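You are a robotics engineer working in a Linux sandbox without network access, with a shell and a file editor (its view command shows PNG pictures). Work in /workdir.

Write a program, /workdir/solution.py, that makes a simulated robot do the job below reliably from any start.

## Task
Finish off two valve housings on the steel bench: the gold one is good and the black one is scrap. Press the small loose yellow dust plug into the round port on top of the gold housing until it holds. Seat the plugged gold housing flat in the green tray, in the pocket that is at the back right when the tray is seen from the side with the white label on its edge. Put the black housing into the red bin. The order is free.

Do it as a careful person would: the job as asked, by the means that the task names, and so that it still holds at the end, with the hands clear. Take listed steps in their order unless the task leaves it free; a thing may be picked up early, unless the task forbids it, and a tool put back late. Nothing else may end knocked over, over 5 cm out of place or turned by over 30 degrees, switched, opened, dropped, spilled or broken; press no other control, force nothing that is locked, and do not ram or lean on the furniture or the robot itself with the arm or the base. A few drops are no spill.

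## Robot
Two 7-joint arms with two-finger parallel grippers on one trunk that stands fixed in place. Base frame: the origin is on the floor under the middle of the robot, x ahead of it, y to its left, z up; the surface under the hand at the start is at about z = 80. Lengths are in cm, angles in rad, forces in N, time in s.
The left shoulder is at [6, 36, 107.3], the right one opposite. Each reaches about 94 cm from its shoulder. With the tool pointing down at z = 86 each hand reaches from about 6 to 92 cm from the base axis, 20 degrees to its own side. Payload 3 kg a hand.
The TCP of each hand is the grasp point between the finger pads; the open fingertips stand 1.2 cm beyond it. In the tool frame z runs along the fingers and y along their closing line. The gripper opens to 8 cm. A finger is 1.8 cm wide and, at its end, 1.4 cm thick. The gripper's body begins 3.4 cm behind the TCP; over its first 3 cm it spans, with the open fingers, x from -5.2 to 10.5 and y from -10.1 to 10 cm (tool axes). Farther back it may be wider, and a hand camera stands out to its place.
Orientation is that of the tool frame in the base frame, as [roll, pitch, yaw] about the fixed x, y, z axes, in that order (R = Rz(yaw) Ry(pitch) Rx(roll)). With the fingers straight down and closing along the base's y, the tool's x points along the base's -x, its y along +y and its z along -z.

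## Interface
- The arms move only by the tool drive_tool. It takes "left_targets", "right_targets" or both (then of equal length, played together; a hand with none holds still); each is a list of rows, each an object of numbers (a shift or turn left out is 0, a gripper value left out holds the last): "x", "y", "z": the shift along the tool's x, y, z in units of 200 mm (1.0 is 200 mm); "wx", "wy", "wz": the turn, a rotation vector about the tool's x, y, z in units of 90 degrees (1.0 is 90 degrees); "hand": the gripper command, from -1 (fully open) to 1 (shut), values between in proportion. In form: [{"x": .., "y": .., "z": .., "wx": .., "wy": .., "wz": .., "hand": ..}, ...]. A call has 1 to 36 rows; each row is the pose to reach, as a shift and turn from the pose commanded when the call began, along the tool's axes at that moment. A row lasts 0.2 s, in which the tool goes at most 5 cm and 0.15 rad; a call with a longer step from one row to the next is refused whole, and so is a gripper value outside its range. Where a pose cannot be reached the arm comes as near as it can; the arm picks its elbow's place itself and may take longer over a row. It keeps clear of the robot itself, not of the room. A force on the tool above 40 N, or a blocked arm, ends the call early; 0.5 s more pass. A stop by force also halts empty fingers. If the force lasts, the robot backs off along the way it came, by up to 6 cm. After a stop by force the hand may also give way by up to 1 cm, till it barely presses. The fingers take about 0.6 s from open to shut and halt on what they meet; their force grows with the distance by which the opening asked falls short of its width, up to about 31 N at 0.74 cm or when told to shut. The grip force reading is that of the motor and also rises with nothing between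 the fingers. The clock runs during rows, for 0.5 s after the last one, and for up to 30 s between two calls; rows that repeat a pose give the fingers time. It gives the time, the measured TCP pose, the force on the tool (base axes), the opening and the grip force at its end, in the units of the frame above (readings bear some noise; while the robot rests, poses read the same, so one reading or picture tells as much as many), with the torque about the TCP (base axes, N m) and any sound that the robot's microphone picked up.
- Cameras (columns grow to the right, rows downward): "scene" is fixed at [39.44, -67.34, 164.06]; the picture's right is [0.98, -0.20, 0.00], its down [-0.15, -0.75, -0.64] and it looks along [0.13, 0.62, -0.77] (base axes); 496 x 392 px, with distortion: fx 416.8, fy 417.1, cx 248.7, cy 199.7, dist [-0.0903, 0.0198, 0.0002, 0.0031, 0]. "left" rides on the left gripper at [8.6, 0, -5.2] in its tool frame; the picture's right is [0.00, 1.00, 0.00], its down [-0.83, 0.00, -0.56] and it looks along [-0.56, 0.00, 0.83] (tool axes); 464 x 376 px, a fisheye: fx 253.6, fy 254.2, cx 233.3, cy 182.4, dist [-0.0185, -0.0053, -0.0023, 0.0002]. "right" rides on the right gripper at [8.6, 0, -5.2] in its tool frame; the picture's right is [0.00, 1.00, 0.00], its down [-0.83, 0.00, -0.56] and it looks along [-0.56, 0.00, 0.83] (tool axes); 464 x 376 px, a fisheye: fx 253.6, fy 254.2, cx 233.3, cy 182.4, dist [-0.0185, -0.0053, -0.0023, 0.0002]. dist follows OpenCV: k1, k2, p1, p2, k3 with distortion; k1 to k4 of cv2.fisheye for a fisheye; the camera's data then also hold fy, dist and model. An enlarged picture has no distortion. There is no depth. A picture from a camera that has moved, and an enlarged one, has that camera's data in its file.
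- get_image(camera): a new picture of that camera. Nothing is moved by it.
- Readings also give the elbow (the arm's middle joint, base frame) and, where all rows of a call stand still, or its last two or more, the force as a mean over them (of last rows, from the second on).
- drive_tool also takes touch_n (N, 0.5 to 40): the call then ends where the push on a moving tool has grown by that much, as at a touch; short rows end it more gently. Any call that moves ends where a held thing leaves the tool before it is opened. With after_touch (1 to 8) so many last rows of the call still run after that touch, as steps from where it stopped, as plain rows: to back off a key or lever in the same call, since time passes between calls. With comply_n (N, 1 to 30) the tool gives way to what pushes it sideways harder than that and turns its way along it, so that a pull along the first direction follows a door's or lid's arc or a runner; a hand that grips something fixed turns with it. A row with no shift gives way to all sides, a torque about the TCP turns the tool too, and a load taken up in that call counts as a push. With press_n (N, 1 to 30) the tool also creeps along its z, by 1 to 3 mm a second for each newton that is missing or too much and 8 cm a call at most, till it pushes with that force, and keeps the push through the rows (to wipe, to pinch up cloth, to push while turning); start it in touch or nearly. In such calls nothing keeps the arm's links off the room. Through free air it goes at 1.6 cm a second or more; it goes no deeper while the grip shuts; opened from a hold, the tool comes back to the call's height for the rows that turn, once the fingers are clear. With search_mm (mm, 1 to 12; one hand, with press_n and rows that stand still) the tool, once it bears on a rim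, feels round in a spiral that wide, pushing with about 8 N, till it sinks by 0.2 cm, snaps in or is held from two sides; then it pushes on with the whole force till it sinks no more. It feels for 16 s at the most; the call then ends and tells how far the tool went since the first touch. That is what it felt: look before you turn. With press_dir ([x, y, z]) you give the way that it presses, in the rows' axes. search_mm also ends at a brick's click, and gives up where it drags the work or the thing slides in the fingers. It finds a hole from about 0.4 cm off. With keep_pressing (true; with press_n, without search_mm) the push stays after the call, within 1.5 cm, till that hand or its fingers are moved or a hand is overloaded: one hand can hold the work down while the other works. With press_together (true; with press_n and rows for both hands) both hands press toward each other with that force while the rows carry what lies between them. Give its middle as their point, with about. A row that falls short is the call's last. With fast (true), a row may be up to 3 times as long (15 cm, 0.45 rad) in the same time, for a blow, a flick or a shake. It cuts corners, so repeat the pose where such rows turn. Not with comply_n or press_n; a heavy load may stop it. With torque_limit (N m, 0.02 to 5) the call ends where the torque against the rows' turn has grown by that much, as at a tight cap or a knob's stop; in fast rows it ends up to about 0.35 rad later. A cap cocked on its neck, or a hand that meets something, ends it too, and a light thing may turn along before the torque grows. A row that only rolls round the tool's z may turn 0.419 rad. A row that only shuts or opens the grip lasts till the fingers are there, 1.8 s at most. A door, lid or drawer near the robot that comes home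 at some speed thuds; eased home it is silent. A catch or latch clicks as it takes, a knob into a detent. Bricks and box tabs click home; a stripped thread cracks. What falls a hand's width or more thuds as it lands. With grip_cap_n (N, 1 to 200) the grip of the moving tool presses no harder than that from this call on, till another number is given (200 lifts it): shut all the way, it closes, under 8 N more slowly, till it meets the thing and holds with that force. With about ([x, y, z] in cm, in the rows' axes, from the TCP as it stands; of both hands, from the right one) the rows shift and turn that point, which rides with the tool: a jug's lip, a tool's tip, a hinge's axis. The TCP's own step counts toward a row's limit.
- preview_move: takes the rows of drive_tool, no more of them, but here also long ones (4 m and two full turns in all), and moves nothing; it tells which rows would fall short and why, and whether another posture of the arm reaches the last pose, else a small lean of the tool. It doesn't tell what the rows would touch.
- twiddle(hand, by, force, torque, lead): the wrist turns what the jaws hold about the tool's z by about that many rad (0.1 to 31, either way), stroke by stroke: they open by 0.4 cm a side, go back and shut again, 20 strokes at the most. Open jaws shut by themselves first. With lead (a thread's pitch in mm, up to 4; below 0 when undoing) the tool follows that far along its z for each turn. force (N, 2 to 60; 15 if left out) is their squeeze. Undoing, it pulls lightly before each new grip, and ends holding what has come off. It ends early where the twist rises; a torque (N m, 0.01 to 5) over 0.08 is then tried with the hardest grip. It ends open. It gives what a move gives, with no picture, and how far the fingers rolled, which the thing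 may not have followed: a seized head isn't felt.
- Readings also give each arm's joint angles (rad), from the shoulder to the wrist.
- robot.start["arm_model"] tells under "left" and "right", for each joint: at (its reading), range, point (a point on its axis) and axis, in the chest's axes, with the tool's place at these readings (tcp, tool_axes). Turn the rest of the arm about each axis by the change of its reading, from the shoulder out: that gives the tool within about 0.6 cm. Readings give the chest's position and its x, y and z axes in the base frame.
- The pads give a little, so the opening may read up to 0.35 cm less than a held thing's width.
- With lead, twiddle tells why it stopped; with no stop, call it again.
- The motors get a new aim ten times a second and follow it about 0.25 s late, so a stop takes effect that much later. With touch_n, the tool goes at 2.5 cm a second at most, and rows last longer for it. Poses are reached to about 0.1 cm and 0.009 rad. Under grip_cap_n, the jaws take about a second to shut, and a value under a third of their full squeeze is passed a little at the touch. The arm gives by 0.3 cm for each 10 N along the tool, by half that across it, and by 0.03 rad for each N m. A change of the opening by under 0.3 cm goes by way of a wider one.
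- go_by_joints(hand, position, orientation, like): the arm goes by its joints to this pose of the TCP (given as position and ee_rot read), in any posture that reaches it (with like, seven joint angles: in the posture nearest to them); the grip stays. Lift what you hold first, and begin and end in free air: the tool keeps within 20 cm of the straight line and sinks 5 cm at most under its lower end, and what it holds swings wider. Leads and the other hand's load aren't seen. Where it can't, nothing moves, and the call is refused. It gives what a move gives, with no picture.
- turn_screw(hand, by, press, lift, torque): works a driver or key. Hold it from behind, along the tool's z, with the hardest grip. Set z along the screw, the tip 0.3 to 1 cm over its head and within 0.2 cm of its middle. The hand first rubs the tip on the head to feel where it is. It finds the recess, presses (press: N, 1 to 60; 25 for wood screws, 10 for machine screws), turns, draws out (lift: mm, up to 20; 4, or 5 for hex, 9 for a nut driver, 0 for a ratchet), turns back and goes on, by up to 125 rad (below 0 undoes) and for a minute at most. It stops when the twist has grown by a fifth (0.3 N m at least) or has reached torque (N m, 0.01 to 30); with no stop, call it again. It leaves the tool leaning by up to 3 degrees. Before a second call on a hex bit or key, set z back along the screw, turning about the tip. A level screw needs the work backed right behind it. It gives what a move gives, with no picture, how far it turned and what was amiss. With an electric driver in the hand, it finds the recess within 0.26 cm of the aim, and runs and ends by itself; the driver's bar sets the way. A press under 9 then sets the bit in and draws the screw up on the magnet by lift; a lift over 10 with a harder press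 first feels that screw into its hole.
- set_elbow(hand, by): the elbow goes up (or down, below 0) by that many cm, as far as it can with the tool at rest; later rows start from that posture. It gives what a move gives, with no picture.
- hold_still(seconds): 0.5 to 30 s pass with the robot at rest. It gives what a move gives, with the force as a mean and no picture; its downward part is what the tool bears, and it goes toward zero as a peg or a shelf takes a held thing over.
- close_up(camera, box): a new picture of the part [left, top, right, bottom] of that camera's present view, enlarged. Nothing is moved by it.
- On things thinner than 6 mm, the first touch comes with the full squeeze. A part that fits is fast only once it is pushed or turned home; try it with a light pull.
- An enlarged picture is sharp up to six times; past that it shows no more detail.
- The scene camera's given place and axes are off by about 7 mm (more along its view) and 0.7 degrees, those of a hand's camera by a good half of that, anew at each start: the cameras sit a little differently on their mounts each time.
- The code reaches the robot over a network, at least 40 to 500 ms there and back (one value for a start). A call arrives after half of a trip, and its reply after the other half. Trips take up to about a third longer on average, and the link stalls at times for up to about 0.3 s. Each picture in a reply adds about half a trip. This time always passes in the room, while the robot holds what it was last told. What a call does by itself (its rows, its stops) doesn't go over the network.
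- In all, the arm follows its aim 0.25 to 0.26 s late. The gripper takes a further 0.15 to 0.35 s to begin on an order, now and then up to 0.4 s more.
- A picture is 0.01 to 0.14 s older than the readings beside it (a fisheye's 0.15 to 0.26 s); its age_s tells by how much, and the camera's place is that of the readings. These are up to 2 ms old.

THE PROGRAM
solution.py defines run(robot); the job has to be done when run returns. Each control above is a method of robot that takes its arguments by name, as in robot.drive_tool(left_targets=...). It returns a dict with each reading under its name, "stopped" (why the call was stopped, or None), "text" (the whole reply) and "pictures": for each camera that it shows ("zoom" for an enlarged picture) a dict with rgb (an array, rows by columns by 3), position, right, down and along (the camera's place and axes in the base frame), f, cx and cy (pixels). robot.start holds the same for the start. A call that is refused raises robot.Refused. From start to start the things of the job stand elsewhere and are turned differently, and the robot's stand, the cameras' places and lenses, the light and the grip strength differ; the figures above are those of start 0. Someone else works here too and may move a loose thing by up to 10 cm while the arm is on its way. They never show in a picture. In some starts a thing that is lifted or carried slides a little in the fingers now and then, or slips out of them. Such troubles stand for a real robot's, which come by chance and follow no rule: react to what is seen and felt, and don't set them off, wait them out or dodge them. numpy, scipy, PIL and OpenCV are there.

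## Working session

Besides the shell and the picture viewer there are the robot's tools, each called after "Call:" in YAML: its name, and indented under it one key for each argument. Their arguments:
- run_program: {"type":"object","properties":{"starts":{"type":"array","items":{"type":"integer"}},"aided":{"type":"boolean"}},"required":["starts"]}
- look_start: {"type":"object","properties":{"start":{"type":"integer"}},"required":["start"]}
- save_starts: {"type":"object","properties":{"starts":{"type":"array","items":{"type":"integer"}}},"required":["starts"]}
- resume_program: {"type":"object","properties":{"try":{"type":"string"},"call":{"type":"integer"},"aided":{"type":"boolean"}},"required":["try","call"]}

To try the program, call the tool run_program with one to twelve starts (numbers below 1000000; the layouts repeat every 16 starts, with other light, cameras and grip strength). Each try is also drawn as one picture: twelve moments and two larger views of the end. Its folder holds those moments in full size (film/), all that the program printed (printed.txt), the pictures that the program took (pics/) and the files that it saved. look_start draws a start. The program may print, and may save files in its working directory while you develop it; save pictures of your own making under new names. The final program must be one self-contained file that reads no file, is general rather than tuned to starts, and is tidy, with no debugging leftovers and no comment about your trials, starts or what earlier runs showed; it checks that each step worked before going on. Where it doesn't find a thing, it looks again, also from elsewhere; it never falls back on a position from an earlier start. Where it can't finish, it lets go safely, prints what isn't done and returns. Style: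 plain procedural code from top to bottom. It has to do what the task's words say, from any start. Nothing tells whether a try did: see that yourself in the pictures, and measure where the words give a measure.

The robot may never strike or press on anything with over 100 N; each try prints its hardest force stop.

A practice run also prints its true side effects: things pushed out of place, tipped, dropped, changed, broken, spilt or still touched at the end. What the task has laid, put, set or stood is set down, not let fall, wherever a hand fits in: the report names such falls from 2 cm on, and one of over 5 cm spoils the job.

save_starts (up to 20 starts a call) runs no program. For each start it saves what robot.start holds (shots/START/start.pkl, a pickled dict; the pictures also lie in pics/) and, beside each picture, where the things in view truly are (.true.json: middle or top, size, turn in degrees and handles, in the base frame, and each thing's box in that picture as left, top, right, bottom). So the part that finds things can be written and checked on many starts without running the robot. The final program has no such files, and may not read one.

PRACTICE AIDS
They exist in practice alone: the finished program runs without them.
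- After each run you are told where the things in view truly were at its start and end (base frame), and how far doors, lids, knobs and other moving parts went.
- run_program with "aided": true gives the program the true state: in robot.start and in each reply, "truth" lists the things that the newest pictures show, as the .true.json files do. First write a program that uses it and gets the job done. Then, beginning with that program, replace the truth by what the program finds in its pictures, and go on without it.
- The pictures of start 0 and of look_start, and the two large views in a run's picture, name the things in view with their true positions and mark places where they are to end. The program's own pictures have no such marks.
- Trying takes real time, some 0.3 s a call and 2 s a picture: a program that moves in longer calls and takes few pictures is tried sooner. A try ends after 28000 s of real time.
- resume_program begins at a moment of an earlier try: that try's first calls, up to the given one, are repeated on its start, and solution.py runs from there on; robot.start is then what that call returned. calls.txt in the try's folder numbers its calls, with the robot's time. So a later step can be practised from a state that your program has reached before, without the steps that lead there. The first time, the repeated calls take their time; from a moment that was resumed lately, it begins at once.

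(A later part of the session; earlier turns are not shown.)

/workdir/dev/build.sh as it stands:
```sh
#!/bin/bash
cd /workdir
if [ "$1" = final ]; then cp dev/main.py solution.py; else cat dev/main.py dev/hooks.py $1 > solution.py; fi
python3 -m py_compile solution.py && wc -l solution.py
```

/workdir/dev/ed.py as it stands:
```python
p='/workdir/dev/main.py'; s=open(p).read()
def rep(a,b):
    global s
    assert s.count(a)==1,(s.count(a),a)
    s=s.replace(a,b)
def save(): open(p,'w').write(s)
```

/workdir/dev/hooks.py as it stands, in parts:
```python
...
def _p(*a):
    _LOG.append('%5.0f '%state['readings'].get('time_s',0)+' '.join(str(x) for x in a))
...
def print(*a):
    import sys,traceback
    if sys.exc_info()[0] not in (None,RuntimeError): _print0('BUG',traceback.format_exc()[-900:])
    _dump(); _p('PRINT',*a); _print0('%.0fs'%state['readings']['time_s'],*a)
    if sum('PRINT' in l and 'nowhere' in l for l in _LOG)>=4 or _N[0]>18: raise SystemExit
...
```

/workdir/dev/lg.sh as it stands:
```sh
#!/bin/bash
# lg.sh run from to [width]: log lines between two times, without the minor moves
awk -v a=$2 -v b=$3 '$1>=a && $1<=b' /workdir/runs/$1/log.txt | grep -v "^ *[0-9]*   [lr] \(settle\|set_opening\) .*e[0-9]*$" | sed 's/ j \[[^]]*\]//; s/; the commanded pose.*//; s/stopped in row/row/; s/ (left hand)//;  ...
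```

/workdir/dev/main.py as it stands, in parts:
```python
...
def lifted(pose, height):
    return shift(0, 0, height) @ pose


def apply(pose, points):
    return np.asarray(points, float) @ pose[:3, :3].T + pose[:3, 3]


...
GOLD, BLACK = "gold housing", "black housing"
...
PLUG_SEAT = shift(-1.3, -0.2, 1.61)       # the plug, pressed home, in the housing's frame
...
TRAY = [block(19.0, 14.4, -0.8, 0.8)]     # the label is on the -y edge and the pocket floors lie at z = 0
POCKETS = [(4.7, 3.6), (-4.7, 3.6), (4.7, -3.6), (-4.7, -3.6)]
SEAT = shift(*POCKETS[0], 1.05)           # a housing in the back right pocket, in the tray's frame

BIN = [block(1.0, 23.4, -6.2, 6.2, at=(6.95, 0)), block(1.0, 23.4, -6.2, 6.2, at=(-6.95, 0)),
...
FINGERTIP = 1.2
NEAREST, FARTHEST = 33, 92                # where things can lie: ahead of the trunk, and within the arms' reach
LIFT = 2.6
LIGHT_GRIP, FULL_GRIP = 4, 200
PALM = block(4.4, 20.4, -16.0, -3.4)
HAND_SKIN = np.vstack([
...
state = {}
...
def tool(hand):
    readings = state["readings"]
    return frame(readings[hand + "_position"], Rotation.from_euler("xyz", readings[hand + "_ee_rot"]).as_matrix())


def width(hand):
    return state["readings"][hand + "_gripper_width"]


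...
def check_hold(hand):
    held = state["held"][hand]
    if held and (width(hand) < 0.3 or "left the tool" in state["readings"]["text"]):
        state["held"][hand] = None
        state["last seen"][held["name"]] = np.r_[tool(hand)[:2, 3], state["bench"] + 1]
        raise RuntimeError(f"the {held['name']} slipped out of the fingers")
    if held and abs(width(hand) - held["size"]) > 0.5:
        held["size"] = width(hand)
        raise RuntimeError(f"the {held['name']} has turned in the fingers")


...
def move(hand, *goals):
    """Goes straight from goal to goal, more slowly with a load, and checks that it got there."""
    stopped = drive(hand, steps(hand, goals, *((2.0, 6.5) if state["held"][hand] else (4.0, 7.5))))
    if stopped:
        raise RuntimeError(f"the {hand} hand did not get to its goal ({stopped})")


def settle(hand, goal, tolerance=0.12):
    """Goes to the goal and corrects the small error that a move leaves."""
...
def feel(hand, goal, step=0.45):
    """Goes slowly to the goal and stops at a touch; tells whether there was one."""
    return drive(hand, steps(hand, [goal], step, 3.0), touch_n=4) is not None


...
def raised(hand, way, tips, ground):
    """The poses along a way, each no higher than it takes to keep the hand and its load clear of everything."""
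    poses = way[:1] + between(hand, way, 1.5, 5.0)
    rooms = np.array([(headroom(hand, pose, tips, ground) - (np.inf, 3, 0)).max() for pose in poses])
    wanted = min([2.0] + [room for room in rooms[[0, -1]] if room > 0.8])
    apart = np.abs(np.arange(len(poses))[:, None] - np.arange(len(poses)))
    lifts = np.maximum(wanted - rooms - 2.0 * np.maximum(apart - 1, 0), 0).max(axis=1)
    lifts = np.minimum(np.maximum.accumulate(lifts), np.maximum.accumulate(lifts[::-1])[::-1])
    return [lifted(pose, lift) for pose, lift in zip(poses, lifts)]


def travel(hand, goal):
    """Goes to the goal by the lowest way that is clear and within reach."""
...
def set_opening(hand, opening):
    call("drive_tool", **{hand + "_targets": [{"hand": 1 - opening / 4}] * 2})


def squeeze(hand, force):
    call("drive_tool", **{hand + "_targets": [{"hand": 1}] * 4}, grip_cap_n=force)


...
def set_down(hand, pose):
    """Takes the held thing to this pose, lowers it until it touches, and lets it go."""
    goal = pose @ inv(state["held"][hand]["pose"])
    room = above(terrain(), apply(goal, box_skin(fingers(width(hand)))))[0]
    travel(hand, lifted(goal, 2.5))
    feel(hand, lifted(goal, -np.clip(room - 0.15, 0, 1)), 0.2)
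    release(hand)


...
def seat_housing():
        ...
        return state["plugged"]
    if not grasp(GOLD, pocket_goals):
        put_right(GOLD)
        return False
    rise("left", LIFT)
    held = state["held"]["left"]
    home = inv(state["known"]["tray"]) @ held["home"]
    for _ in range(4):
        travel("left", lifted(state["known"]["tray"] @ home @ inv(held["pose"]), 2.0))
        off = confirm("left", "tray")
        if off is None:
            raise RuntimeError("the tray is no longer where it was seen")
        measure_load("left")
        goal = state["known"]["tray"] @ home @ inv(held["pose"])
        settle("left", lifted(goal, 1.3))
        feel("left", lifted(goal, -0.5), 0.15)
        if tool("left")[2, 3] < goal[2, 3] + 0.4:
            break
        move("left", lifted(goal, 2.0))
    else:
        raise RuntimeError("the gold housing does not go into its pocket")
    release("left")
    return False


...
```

View /workdir/runs/035_start111/film.png

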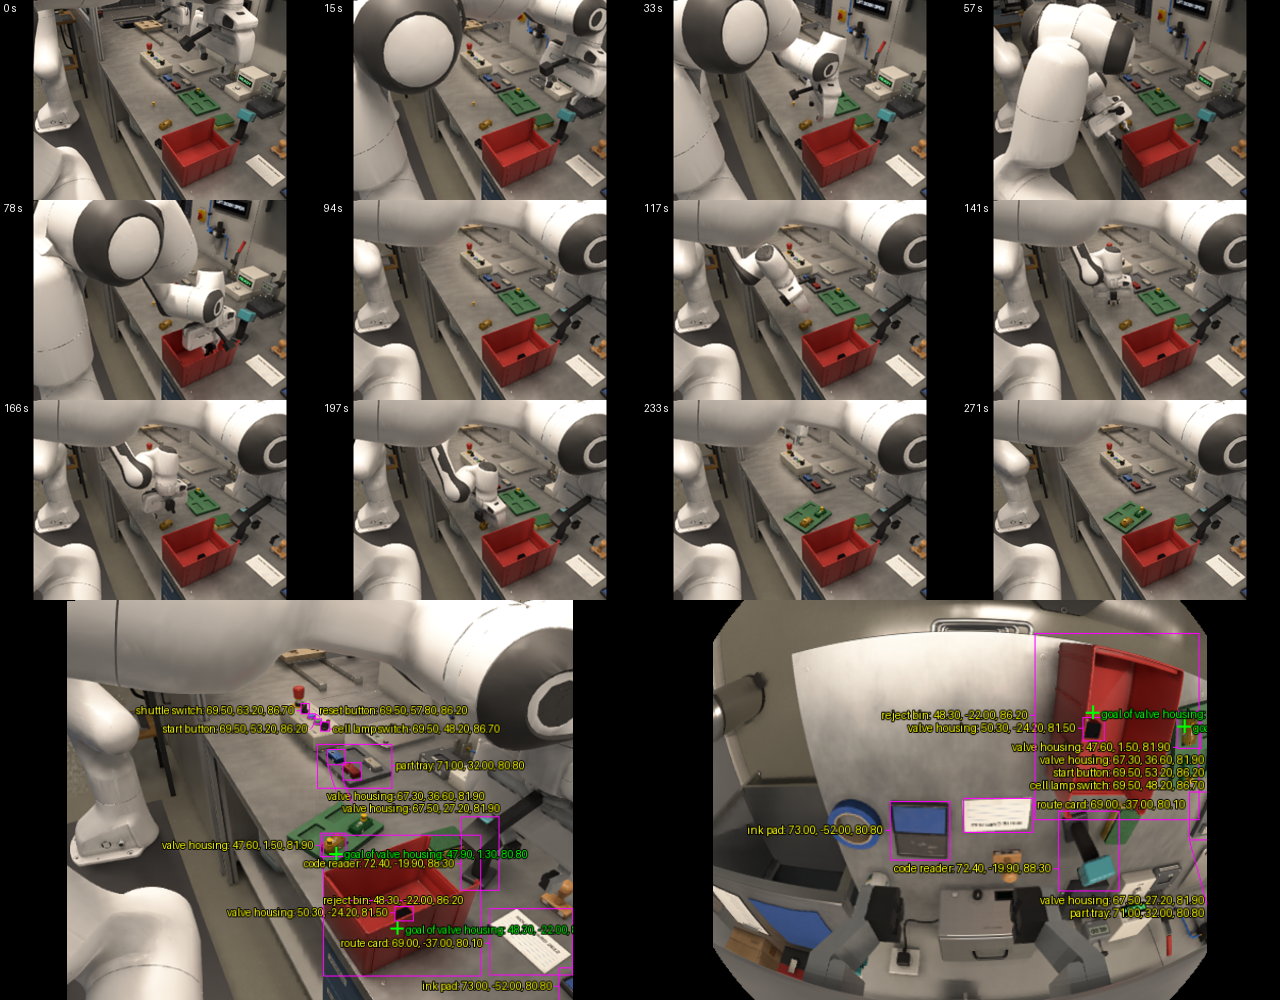

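```bash
cd /workdir; cat > solution.py <<'EOF'
def run(robot):
    print(robot.start["text"][:900])
    for camera in ("left", "scene"):
        robot.get_image(camera=camera)
    robot.close_up(camera="left", box=[150, 120, 320, 290])
EOF
```

```text
(no output)
```

Call:
resume_program:
  try: "035_start111"
  call: 130
  aided: true

```text
start 111: the program ran to its end; ended at 203 s after 3 calls; force stops 0; side effects: marked/cap is still touched; picture: runs/036_start111/film.png
truly, at the start (base frame, cm): valve housing middle [47.0, 1.1, 81.1], turned 14.0 degrees; green tray fourth pocket top [74.6, 5.2, 80.8], turned -92.0 degrees; valve housing middle [39.8, -9.2, 81.1], turned 109.0 degrees; reject bin top [48.3, -22.0, 80.4], turned 90.0 degrees; valve housing middle [67.5, 27.2, 81.9], turned -89.0 degrees; valve housing middle [74.7, 27.4, 81.9], turned -89.0 degrees; valve housing middle [67.3, 36.6, 81.9], turned -89.0 degrees; dust plug middle [74.8, 15.9, 83.5], turned -92.0 degrees; part tray middle [71.0, 32.0, 80.8], turned -89.0 degrees; cell lamp switch middle [69.5, 48.2, 86.7], turned to 90.0 degrees (shut 0.0, open 90.0); valve housing middle [75.0, 14.6, 81.9], turned -92.0 degrees; reject bin middle [48.3, -22.0, 86.2], turned 90.0 degrees; dust plug middle [49.0, 18.0, 81.0], turned -90.0 degrees; part tray middle [71.2, 10.0, 80.8], turned -92.0 degrees; start button middle [69.5, 53.2, 86.2], slid to -0.0 (shut 0.0, open 0.4); code reader middle [72.4, -19.9, 88.3], turned -160.0 degrees
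truly, at the end (base frame, cm): valve housing middle [74.4, 5.4, 81.9], turned 87.0 degrees; green tray fourth pocket top [74.6, 5.2, 80.8], turned -92.0 degrees; valve housing middle [50.3, -24.2, 81.5], turned 90.0 degrees; reject bin top [48.3, -22.0, 80.4], turned 90.0 degrees; dust plug middle [74.5, 4.1, 83.5], turned 6.0 degrees; part tray middle [71.2, 10.0, 80.8], turned -92.0 degrees; valve housing middle [75.0, 14.6, 81.9], turned -92.0 degrees; dust plug middle [74.8, 15.9, 83.5], turned -92.0 degrees; sponge middle [71.0, -9.0, 81.6]; test button middle [94.5, 6.5, 85.2], slid to -0.0 (shut 0.0, open 0.4); valve housing middle [74.7, 27.4, 81.9], turned -89.0 degrees; valve housing middle [67.5, 27.2, 81.9], turned -89.0 degrees; code reader middle [72.4, -19.9, 88.3], turned -160.0 degrees; part tray middle [71.0, 32.0, 80.8], turned -89.0 degrees; gauge plunger middle [96.5, -10.0, 98.0], slid to -0.0 (shut 0.0, open 2.9); valve housing middle [67.3, 36.6, 81.9], turned -89.0 degrees
truly, parts that move: cell lamp switch turns from 0 (shut) to 90 (open) degrees: 90 at the start, 90 to 90 on the way, 90 at the end; start button slides from 0 (shut) to 4 (open) mm: -0 at the start, -0 to -0 on the way, -0 at the end; reset button slides from 0 (shut) to 4 (open) mm: -0 at the start, -0 to -0 on the way, -0 at the end; shuttle switch turns from 0 (shut) to 90 (open) degrees: 0 at the start, 0 to 0 on the way, 0 at the end; tools drawer slides from 0 (shut) to 400 (open) mm: 0 at the start, 0 to 0 on the way, 0 at the end; spares drawer slides from 0 (shut) to 400 (open) mm: 0 at the start, 0 to 0 on the way, 0 at the end; test button slides from 0 (shut) to 4 (open) mm: -0 at the start, -0 to -0 on the way, -0 at the end; gauge plunger slides from 0 (shut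) to 29 (open) mm: -0 at the start, -0 to -0 on the way, -0 at the end
time_s: 202.4
left_position: [74.46, 4.81, 85.06]
left_ee_rot: [-3.138, 0.002, 1.533]
left_force: [0.2, 0.6, 0.0]
left_mean force: [0.26, 0.32, 0.07]
left_wrist_torque: [0.0, 0.01, 0.02]
left_gripper_width: 1.19
left_grip_force: 35.1
left_joint angles: [0.449, 0.908, -0.03, 1.251, 0.033, 0.984, -1.197]
left_elbow: [33.21, 23.18, 120.17]
right_position: [46.05, -44.1, 115.66]
right_ee_rot: [3.14, -0.007, 3.142]
right_force: [0.3, -0.4, -0.1]
right_mean force: [0.49, 0.15, 0.3]
right_wrist_torque: [-0.01, 0.03, -0.02]
right_gripper_width: 4.37
right_grip_force: 0.1
right_joint angles: [-0.229, -0.471, 0.024, 2.323, 0.012, 1.295, -0.209]
right_elbow: [-0.84, -34.39, 139.3]
left joints allow a turn about the tool's z of: [2.793, -3.491]
chest position: [0.02, -0.01, 107.31]
chest axes: [[1.0, 0.0, 0.0], [0.0, 1.0, 0.0], [0.0, 0.0, 1.0]]
```

```bash
cd /workdir/dev; cat > /tmp/e5.py <<'EOF'
from ed import *
rep('''LIFT = 2.6
''','''LIFT = 2.6
SAG = 3.3                                 # how much lower a housing can come to hang without leaving the fingers
''')
rep('''    wanted = min([2.0] + [room for room in rooms[[0, -1]] if room > 0.8])
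''','''    held = state["held"][hand]
    wanted = SAG if held and held["name"] != "plug" else min([2.0] + [room for room in rooms[[0, -1]] if room > 0.8])
''')
rep('''    travel(hand, lifted(goal, 2.5))
    feel(hand, lifted(goal, -np.clip''','''    travel(hand, lifted(goal, SAG))
    feel(hand, lifted(goal, -np.clip''')
rep('''        travel("left", lifted(state["known"]["tray"] @ home @ inv(held["pose"]), 2.0))
''','''        travel("left", lifted(state["known"]["tray"] @ home @ inv(held["pose"]), SAG + POCKET_DEPTH))
''')
rep('''POCKETS = [(4.7, 3.6), (-4.7, 3.6), (4.7, -3.6), (-4.7, -3.6)]
''','''POCKETS = [(4.7, 3.6), (-4.7, 3.6), (4.7, -3.6), (-4.7, -3.6)]
POCKET_DEPTH = 0.8
''')
rep('''        settle("left", lifted(goal, 1.3))
''','''        settle("left", lifted(goal, POCKET_DEPTH + 0.5))
''')
rep('''        move("left", lifted(goal, 2.0))
    else:''','''        move("left", lifted(goal, SAG + POCKET_DEPTH))
    else:''')
save()
EOF
PYTHONPATH=. python3 /tmp/e5.py
cat > tail_hang.py <<'EOF'

# ======== test: the gold housing hangs by its plug, lower than the program believes ========
_grasp1,_confirm1=grasp,confirm
_HANG=[0]
def grasp(name,goals,guide=None):
    r=_grasp1(name,goals,guide)
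    if r and name==GOLD and state['plugged'] and _HANG[0]==0:
        _HANG[0]=1
        held,state['held']['left']=state['held']['left'],None
        set_opening('left',held['size']+0.8)
        t=tool('left'); top=apply(held['origin']@PLUG_SEAT,(0,0,1.03))
        move('left',lifted(t,3.5))
        g=t.copy(); g[:3,3]+=top-(0,0,0.45)-apply(t,(0,0,FINGERTIP))
        move('left',lifted(g,1.0)); settle('left',g); squeeze('left',FULL_GRIP)
        _p('HANG by',round(g[2,3]-t[2,3],2),'width',width('left'))
        held['size']=width('left'); state['held']['left']=held
    return r
def confirm(hand,name,reach=0.7):
    if _HANG[0]==1 and name=='tray' and state['held']['left']:
        _HANG[0]=2
        raise RuntimeError('TEST the gold housing has turned in the fingers')
    return _confirm1(hand,name,reach)
EOF
awk 'length>120{print FILENAME": "FNR}' main.py; ./build.sh dev/tail_hang.py
```

```text
1692 solution.py
```

Call:
run_program:
  starts: [111,83,84,85]
  aided: true

```text
start 111: the program ran to its end; ended at 340 s after 202 calls; force stops 0; side effects: none; picture: runs/037_start111/film.png
truly, at the start (base frame, cm): valve housing middle [47.0, 1.1, 81.1], turned 14.0 degrees; green tray fourth pocket top [74.6, 5.2, 80.8], turned -92.0 degrees; valve housing middle [39.8, -9.2, 81.1], turned 109.0 degrees; reject bin top [48.3, -22.0, 80.4], turned 90.0 degrees; valve housing middle [67.5, 27.2, 81.9], turned -89.0 degrees; valve housing middle [74.7, 27.4, 81.9], turned -89.0 degrees; valve housing middle [67.3, 36.6, 81.9], turned -89.0 degrees; dust plug middle [74.8, 15.9, 83.5], turned -92.0 degrees; part tray middle [71.0, 32.0, 80.8], turned -89.0 degrees; cell lamp switch middle [69.5, 48.2, 86.7], turned to 90.0 degrees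 (shut 0.0, open 90.0); valve housing middle [75.0, 14.6, 81.9], turned -92.0 degrees; reject bin middle [48.3, -22.0, 86.2], turned 90.0 degrees; dust plug middle [49.0, 18.0, 81.0], turned -90.0 degrees; part tray middle [71.2, 10.0, 80.8], turned -92.0 degrees; start button middle [69.5, 53.2, 86.2], slid to -0.0 (shut 0.0, open 0.4); code reader middle [72.4, -19.9, 88.3], turned -160.0 degrees
truly, at the end (base frame, cm): valve housing middle [74.9, 5.1, 81.9], turned -92.0 degrees; green tray fourth pocket top [74.6, 5.2, 80.8], turned -92.0 degrees; valve housing middle [50.4, -25.5, 81.5], turned 90.0 degrees; reject bin top [48.3, -22.0, 80.4], turned 90.0 degrees; cell lamp switch middle [69.5, 48.2, 86.7], turned to 90.0 degrees (shut 0.0, open 90.0); reject bin middle [48.3, -22.0, 86.2], turned 90.0 degrees; start button middle [69.5, 53.2, 86.2], slid to -0.0 (shut 0.0, open 0.4); valve housing middle [67.3, 36.6, 81.9], turned -89.0 degrees; reset button middle [69.5, 57.8, 86.2], slid to -0.0 (shut 0.0, open 0.4); valve housing middle [67.5, 27.2, 81.9], turned -89.0 degrees; route card middle [69.0, -37.0, 80.1], turned -87.0 degrees; part tray middle [71.0, 32.0, 80.8], turned -89.0 degrees; shuttle switch middle [69.5, 63.2, 86.7], turned to 0.0 degrees (shut 0.0, open 90.0); ink pad middle [73.0, -52.0, 80.8], turned -93.0 degrees; code reader middle [72.4, -19.9, 88.3], turned -160.0 degrees
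truly, parts that move: cell lamp switch turns from 0 (shut) to 90 (open) degrees: 90 at the start, 90 to 90 on the way, 90 at the end; start button slides from 0 (shut) to 4 (open) mm: -0 at the start, -0 to -0 on the way, -0 at the end; reset button slides from 0 (shut) to 4 (open) mm: -0 at the start, -0 to -0 on the way, -0 at the end; shuttle switch turns from 0 (shut) to 90 (open) degrees: 0 at the start, 0 to 0 on the way, 0 at the end; tools drawer slides from 0 (shut) to 400 (open) mm: 0 at the start, 0 to 0 on the way, 0 at the end; spares drawer slides from 0 (shut) to 400 (open) mm: 0 at the start, 0 to 0 on the way, 0 at the end; test button slides from 0 (shut) to 4 (open) mm: -0 at the start, -0 to -0 on the way, -0 at the end; gauge plunger slides from 0 (shut) to 29 (open) mm: -0 at the start, -0 to -0 on the way, -0 at the end
211s Could not seat the gold housing in the tray this time: the gold housing slipped out of the fingers
252s Could not seat the gold housing in the tray this time: TEST the gold housing has turned in the fingers
307s Could not seat the gold housing in the tray this time: the gold housing slipped out of the fingers
340s The job is done.

start 83: the program ran to its end; ended at 430 s after 215 calls; force stops 0; side effects: none; picture: runs/037_start83/film.png
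truly, at the start (base frame, cm): valve housing middle [62.7, -7.0, 81.1], turned -19.0 degrees; green tray fourth pocket top [84.6, 0.2, 80.8], turned -92.0 degrees; valve housing middle [54.1, -11.5, 81.1], turned 70.0 degrees; reject bin top [58.8, -40.9, 80.4], turned -8.0 degrees; dust plug middle [59.0, 13.0, 81.0], turned -90.0 degrees; valve housing middle [77.5, 22.2, 81.9], turned -88.0 degrees; dust plug middle [84.8, 10.9, 83.5], turned -92.0 degrees; reject bin middle [58.8, -40.9, 86.2], turned -8.0 degrees; part tray middle [81.2, 5.0, 80.8], turned -92.0 degrees; valve housing middle [85.0, 9.6, 81.9], turned -92.0 degrees; valve housing middle [84.7, 22.4, 81.9], turned -88.0 degrees; valve housing middle [77.3, 31.6, 81.9], turned -88.0 degrees; part tray middle [81.0, 27.0, 80.8], turned -88.0 degrees; cell lamp switch middle [79.5, 43.2, 86.7], turned to 90.0 degrees (shut 0.0, open 90.0)
truly, at the end (base frame, cm): valve housing middle [84.6, 0.2, 81.9], turned 89.0 degrees; green tray fourth pocket top [84.6, 0.2, 80.8], turned -92.0 degrees; valve housing middle [57.5, -43.2, 81.5], turned -8.0 degrees; reject bin top [58.8, -40.9, 80.4], turned -8.0 degrees; reject bin middle [58.8, -40.9, 86.2], turned -8.0 degrees; cell lamp switch middle [79.5, 43.2, 86.7], turned to 90.0 degrees (shut 0.0, open 90.0)
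truly, parts that move: cell lamp switch turns from 0 (shut) to 90 (open) degrees: 90 at the start, 90 to 90 on the way, 90 at the end; tools drawer slides from 0 (shut) to 400 (open) mm: 0 at the start, 0 to 0 on the way, 0 at the end; spares drawer slides from 0 (shut) to 400 (open) mm: 0 at the start, 0 to 0 on the way, 0 at the end; spray bottle trigger turns from 0 (shut) to 20 (open) degrees: -0 at the start, -0 to -0 on the way, -0 at the end; ultrasonic bath timer knob turns from 0 (shut) to 270 (open) degrees: 0 at the start, 0 to 0 on the way, 0 at the end; test button slides from 0 (shut) to 4 (open) mm: -0 at the start, -0 to -0 on the way, -0 at the end; start button slides from 0 (shut) to 4 (open) mm: -0 at the start, -0 to -0 on the way, -0 at the end; reset button slides from 0 (shut) to 4 (open) mm: -0 at the start, -0 to -0 on the way, -0 at the end
52s Could not put the black housing into the bin this time: the black housing is no longer where it was seen
92s Could not put the black housing into the bin this time: the black housing slipped out of the fingers
293s Could not seat the gold housing in the tray this time: TEST the gold housing has turned in the fingers
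344s Could not seat the gold housing in the tray this time: the gold housing slipped out of the fingers
430s The job is done.

start 84: the program ran to its end; ended at 315 s after 191 calls; force stops 0; side effects: none; picture: runs/037_start84/film.png
truly, at the start (base frame, cm): valve housing middle [55.0, 6.3, 81.1], turned -44.0 degrees; green tray fourth pocket top [74.6, 5.2, 80.8], turned -92.0 degrees; valve housing middle [39.4, -0.1, 81.1], turned -75.0 degrees; reject bin top [54.2, -39.5, 80.4], turned -9.0 degrees; code reader middle [72.4, -19.9, 88.3], turned -160.0 degrees; reject bin middle [54.2, -39.5, 86.2], turned -9.0 degrees; dust plug middle [74.8, 15.9, 83.5], turned -92.0 degrees; valve housing middle [67.5, 27.2, 81.9], turned -89.0 degrees; valve housing middle [74.7, 27.4, 81.9], turned -89.0 degrees; valve housing middle [75.0, 14.6, 81.9], turned -92.0 degrees; valve housing middle [67.3, 36.6, 81.9], turned -89.0 degrees; part tray middle [71.0, 32.0, 80.8], turned -89.0 degrees; part tray middle [71.2, 10.0, 80.8], turned -92.0 degrees; dust plug middle [49.0, 18.0, 81.0], turned -90.0 degrees; route card middle [69.0, -37.0, 80.1], turned -87.0 degrees; cell lamp switch middle [69.5, 48.2, 86.7], turned to 90.0 degrees (shut 0.0, open 90.0)
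truly, at the end (base frame, cm): valve housing middle [75.7, 5.2, 81.9], turned -89.0 degrees; green tray fourth pocket top [75.7, 5.2, 80.8], turned -90.0 degrees; valve housing middle [48.2, -45.7, 81.8], turned -105.0 degrees; reject bin top [54.2, -39.5, 80.4], turned -9.0 degrees; reject bin middle [54.2, -39.5, 86.2], turned -9.0 degrees; cell lamp switch middle [69.5, 48.2, 86.7], turned to 90.0 degrees (shut 0.0, open 90.0); start button middle [69.5, 53.2, 86.2], slid to -0.0 (shut 0.0, open 0.4); valve housing middle [67.3, 36.6, 81.9], turned -89.0 degrees; reset button middle [69.5, 57.8, 86.2], slid to -0.0 (shut 0.0, open 0.4); valve housing middle [67.5, 27.2, 81.9], turned -89.0 degrees; route card middle [69.0, -37.0, 80.1], turned -87.0 degrees; ink pad middle [73.0, -52.0, 80.8], turned -93.0 degrees; part tray middle [71.0, 32.0, 80.8], turned -89.0 degrees; shuttle switch middle [69.5, 63.2, 86.7], turned to 0.0 degrees (shut 0.0, open 90.0); code reader middle [72.4, -19.9, 88.3], turned -160.0 degrees
truly, parts that move: cell lamp switch turns from 0 (shut) to 90 (open) degrees: 90 at the start, 90 to 90 on the way, 90 at the end; start button slides from 0 (shut) to 4 (open) mm: -0 at the start, -0 to -0 on the way, -0 at the end; reset button slides from 0 (shut) to 4 (open) mm: -0 at the start, -0 to -0 on the way, -0 at the end; shuttle switch turns from 0 (shut) to 90 (open) degrees: 0 at the start, 0 to 0 on the way, 0 at the end; ultrasonic bath timer knob turns from 0 (shut) to 270 (open) degrees: 0 at the start, 0 to 0 on the way, 0 at the end; test button slides from 0 (shut) to 4 (open) mm: -0 at the start, -0 to -0 on the way, -0 at the end; gauge plunger slides from 0 (shut) to 29 (open) mm: -0 at the start, -0 to -0 on the way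, -0 at the end; tester clamp turns from 0 (shut) to 100 (open) degrees: 100 at the start, 100 to 100 on the way, 100 at the end
71s Could not put the black housing into the bin this time: the black housing slipped out of the fingers
188s Could not seat the gold housing in the tray this time: TEST the gold housing has turned in the fingers
233s Could not seat the gold housing in the tray this time: the gold housing slipped out of the fingers
314s The job is done.

start 85: the program ran to its end; ended at 552 s after 270 calls; force stops 0; side effects: none; picture: runs/037_start85/film.png
truly, at the start (base frame, cm): valve housing middle [61.6, 7.9, 81.1], turned 170.0 degrees; green tray fourth pocket top [84.6, 5.2, 80.8], turned -92.0 degrees; valve housing middle [49.6, 0.8, 81.1], turned 129.0 degrees; reject bin top [56.9, -28.3, 80.4], turned -164.0 degrees; reject bin middle [56.9, -28.3, 86.2], turned -164.0 degrees; code reader middle [82.4, -19.9, 88.3], turned -160.0 degrees; dust plug middle [59.0, 18.0, 81.0], turned -90.0 degrees
truly, at the end (base frame, cm): valve housing middle [84.7, 5.3, 81.9], turned -92.0 degrees; green tray fourth pocket top [84.6, 5.2, 80.8], turned -92.0 degrees; valve housing middle [55.4, -26.3, 81.5], turned 16.0 degrees; reject bin top [56.9, -28.3, 80.4], turned -164.0 degrees; reject bin middle [56.9, -28.3, 86.2], turned -164.0 degrees
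truly, parts that move: tools drawer slides from 0 (shut) to 400 (open) mm: 0 at the start, 0 to 0 on the way, 0 at the end; spares drawer slides from 0 (shut) to 400 (open) mm: 0 at the start, 0 to 0 on the way, 0 at the end; cell lamp switch turns from 0 (shut) to 90 (open) degrees: 90 at the start, 90 to 90 on the way, 90 at the end; test button slides from 0 (shut) to 4 (open) mm: -0 at the start, -0 to -0 on the way, -0 at the end; start button slides from 0 (shut) to 4 (open) mm: -0 at the start, -0 to -0 on the way, -0 at the end; reset button slides from 0 (shut) to 4 (open) mm: -0 at the start, -0 to -0 on the way, -0 at the end; gauge plunger slides from 0 (shut) to 29 (open) mm: -0 at the start, -0 to -0 on the way, -0 at the end
148s Could not press the plug into the gold housing this time: the plug slipped out of the fingers
361s Could not seat the gold housing in the tray this time: TEST the gold housing has turned in the fingers
418s Could not seat the gold housing in the tray this time: the gold housing is not where it was in the fingers
422s Could not set the load back this time: the gold housing slipped out of the fingers
465s Could not seat the gold housing in the tray this time: the gold housing slipped out of the fingers
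552s The job is done.
```

```bash
cd /workdir; grep -h HANG runs/037_*/log.txt; dev/lg.sh 037_start84 226 315 175 | grep -E "squeeze|PRINT|left the|heard|measure gold|tray|measure_load|feel" | cut -c1-170 | head -30; echo; dev/lg.sh 037_start85 405 425 175 | cut -c1-170
```

```text
  210 HANG by 2.14 width 1.18
  287 HANG by 1.81 width 1.23
  183 HANG by 2.26 width 1.13
  355 HANG by 1.8 width 1.24
  226   l squeeze 4 [57.5 4 82.2 -44.1 -0.2 -0.3] w 2.74 e1
  231 #49 confirm tray [71.1 10.03 80.75][-92 0 0] S0.99 err[-0.1 0 0] T(-92.0,0)  
  231 #50 measure_load gold [74.39 5.01 85.84][-93 -1 0] S0.99 err[-0.1 -0.1 -0.1] T(-92.0,0)  inhand [1.85 -0.09 1.16][-179 1 180]
  233 PRINT Could not seat the gold housing in the tray this time: the gold housing slipped out of the fingers
  242 #51 spot tray [71.92 9.77 80.77][90 0 0] S0.89 err[-0.2 0 0] T(-90.0,0)  
  250 #53 measure gold [75.76 5.61 82.46][-90 8 0] S1.00 err[-0.2 0.1 0.2] T(-90.0,8)  
  268   l feel 10 [75.9 7.4 84.3 -89.8 1.2 0.2] w 5.22 e2
  272   l squeeze 4 [75.9 7.3 83.9 -89.7 1.2 0.2] w 2.76 e2
  276 #56 confirm tray [71.99 9.77 80.75][-90 0 0] S1.00 err[-0.1 0 0] T(-90.0,0)  
  276 #57 measure_load gold [75.5 5.01 85.96][-89 -1 0] S1.00 err[-0.1 -0.1 0] T(-89.0,1)  inhand [-1.9 -0.08 1.65][180 -6 -180]
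  282   l feel 15 [75.7 7.1 83.2 -89.9 -6.6 0.3] w 2.76 e3 !! row 12: TOUCH
  291 #58 spot tray [71.89 9.74 80.77][90 0 0] S0.90 err[-0.2 -0.1 0] T(-90.0,0)  
  299 #60 measure gold [75.67 5.05 81.8][-90 0 0] S1.00 err[0 -0.1 -0.1] T(-89.0,0)  
  314 PRINT The job is done.

  405   l rise 4 [60.6 8.6 85 -98.9 -27.9 0.4] w 5.96 e8
  410   l travel 19 [84.2 5.5 87.3 -1.3 -28 0.3] w 5.96 e5
  410 #53 confirm tray [81.09 10.21 80.77][-92 0 0] S1.00 err[-0.1 0.2 0] T(-92.0,0)  
  410 #54 measure_load gold [84.77 5.62 85.84][-92 0 -3] S0.91 err[0.1 0.1 -0.2] T(-92.0,0)  inhand [0.15 0.16 1.59][-90 0 149]
  415   l feel 15 [83.8 5.3 84.3 -1.4 -31.3 0.1] w 5.87 e7 !! row 6: TOUCH
  416   l seat_housing 4 [83.8 5.3 87.4 -1.5 -31.4 0.2] w 5.87 e7
  418   l travel 4 [83.8 5.3 87.3 -1.5 -31.4 0.2] w 5.87 e7
  418 #55 confirm tray [81.08 10.21 80.78][-92 0 0] S1.00 err[-0.1 0.2 0] T(-92.0,0)  
  418 #56 measure_load gold [84.51 5.47 85.86][-92 0 -4] S0.20 err[0.1 0.2 0.9] T(-92.0,0)  inhand [0.13 0.15 1.62][-90 0 144]
  418 PRINT Could not seat the gold housing in the tray this time: the gold housing is not where it was in the fingers
  422   l travel 18 [70.7 7.3 87.5 -56.3 -31.6 -0.3] w 0.0 e7 !! row 11: the held thing left the tool
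  422 PRINT Could not set the load back this time: the gold housing slipped out of the fingers
  425   l rise 4 [70.7 7 92.4 -56.3 -31.6 -0.3] w 1.61 e6
```

```bash
cd /workdir/dev; ./build.sh final; cp main.py main_v6.py
```

```text
1576 solution.py
```

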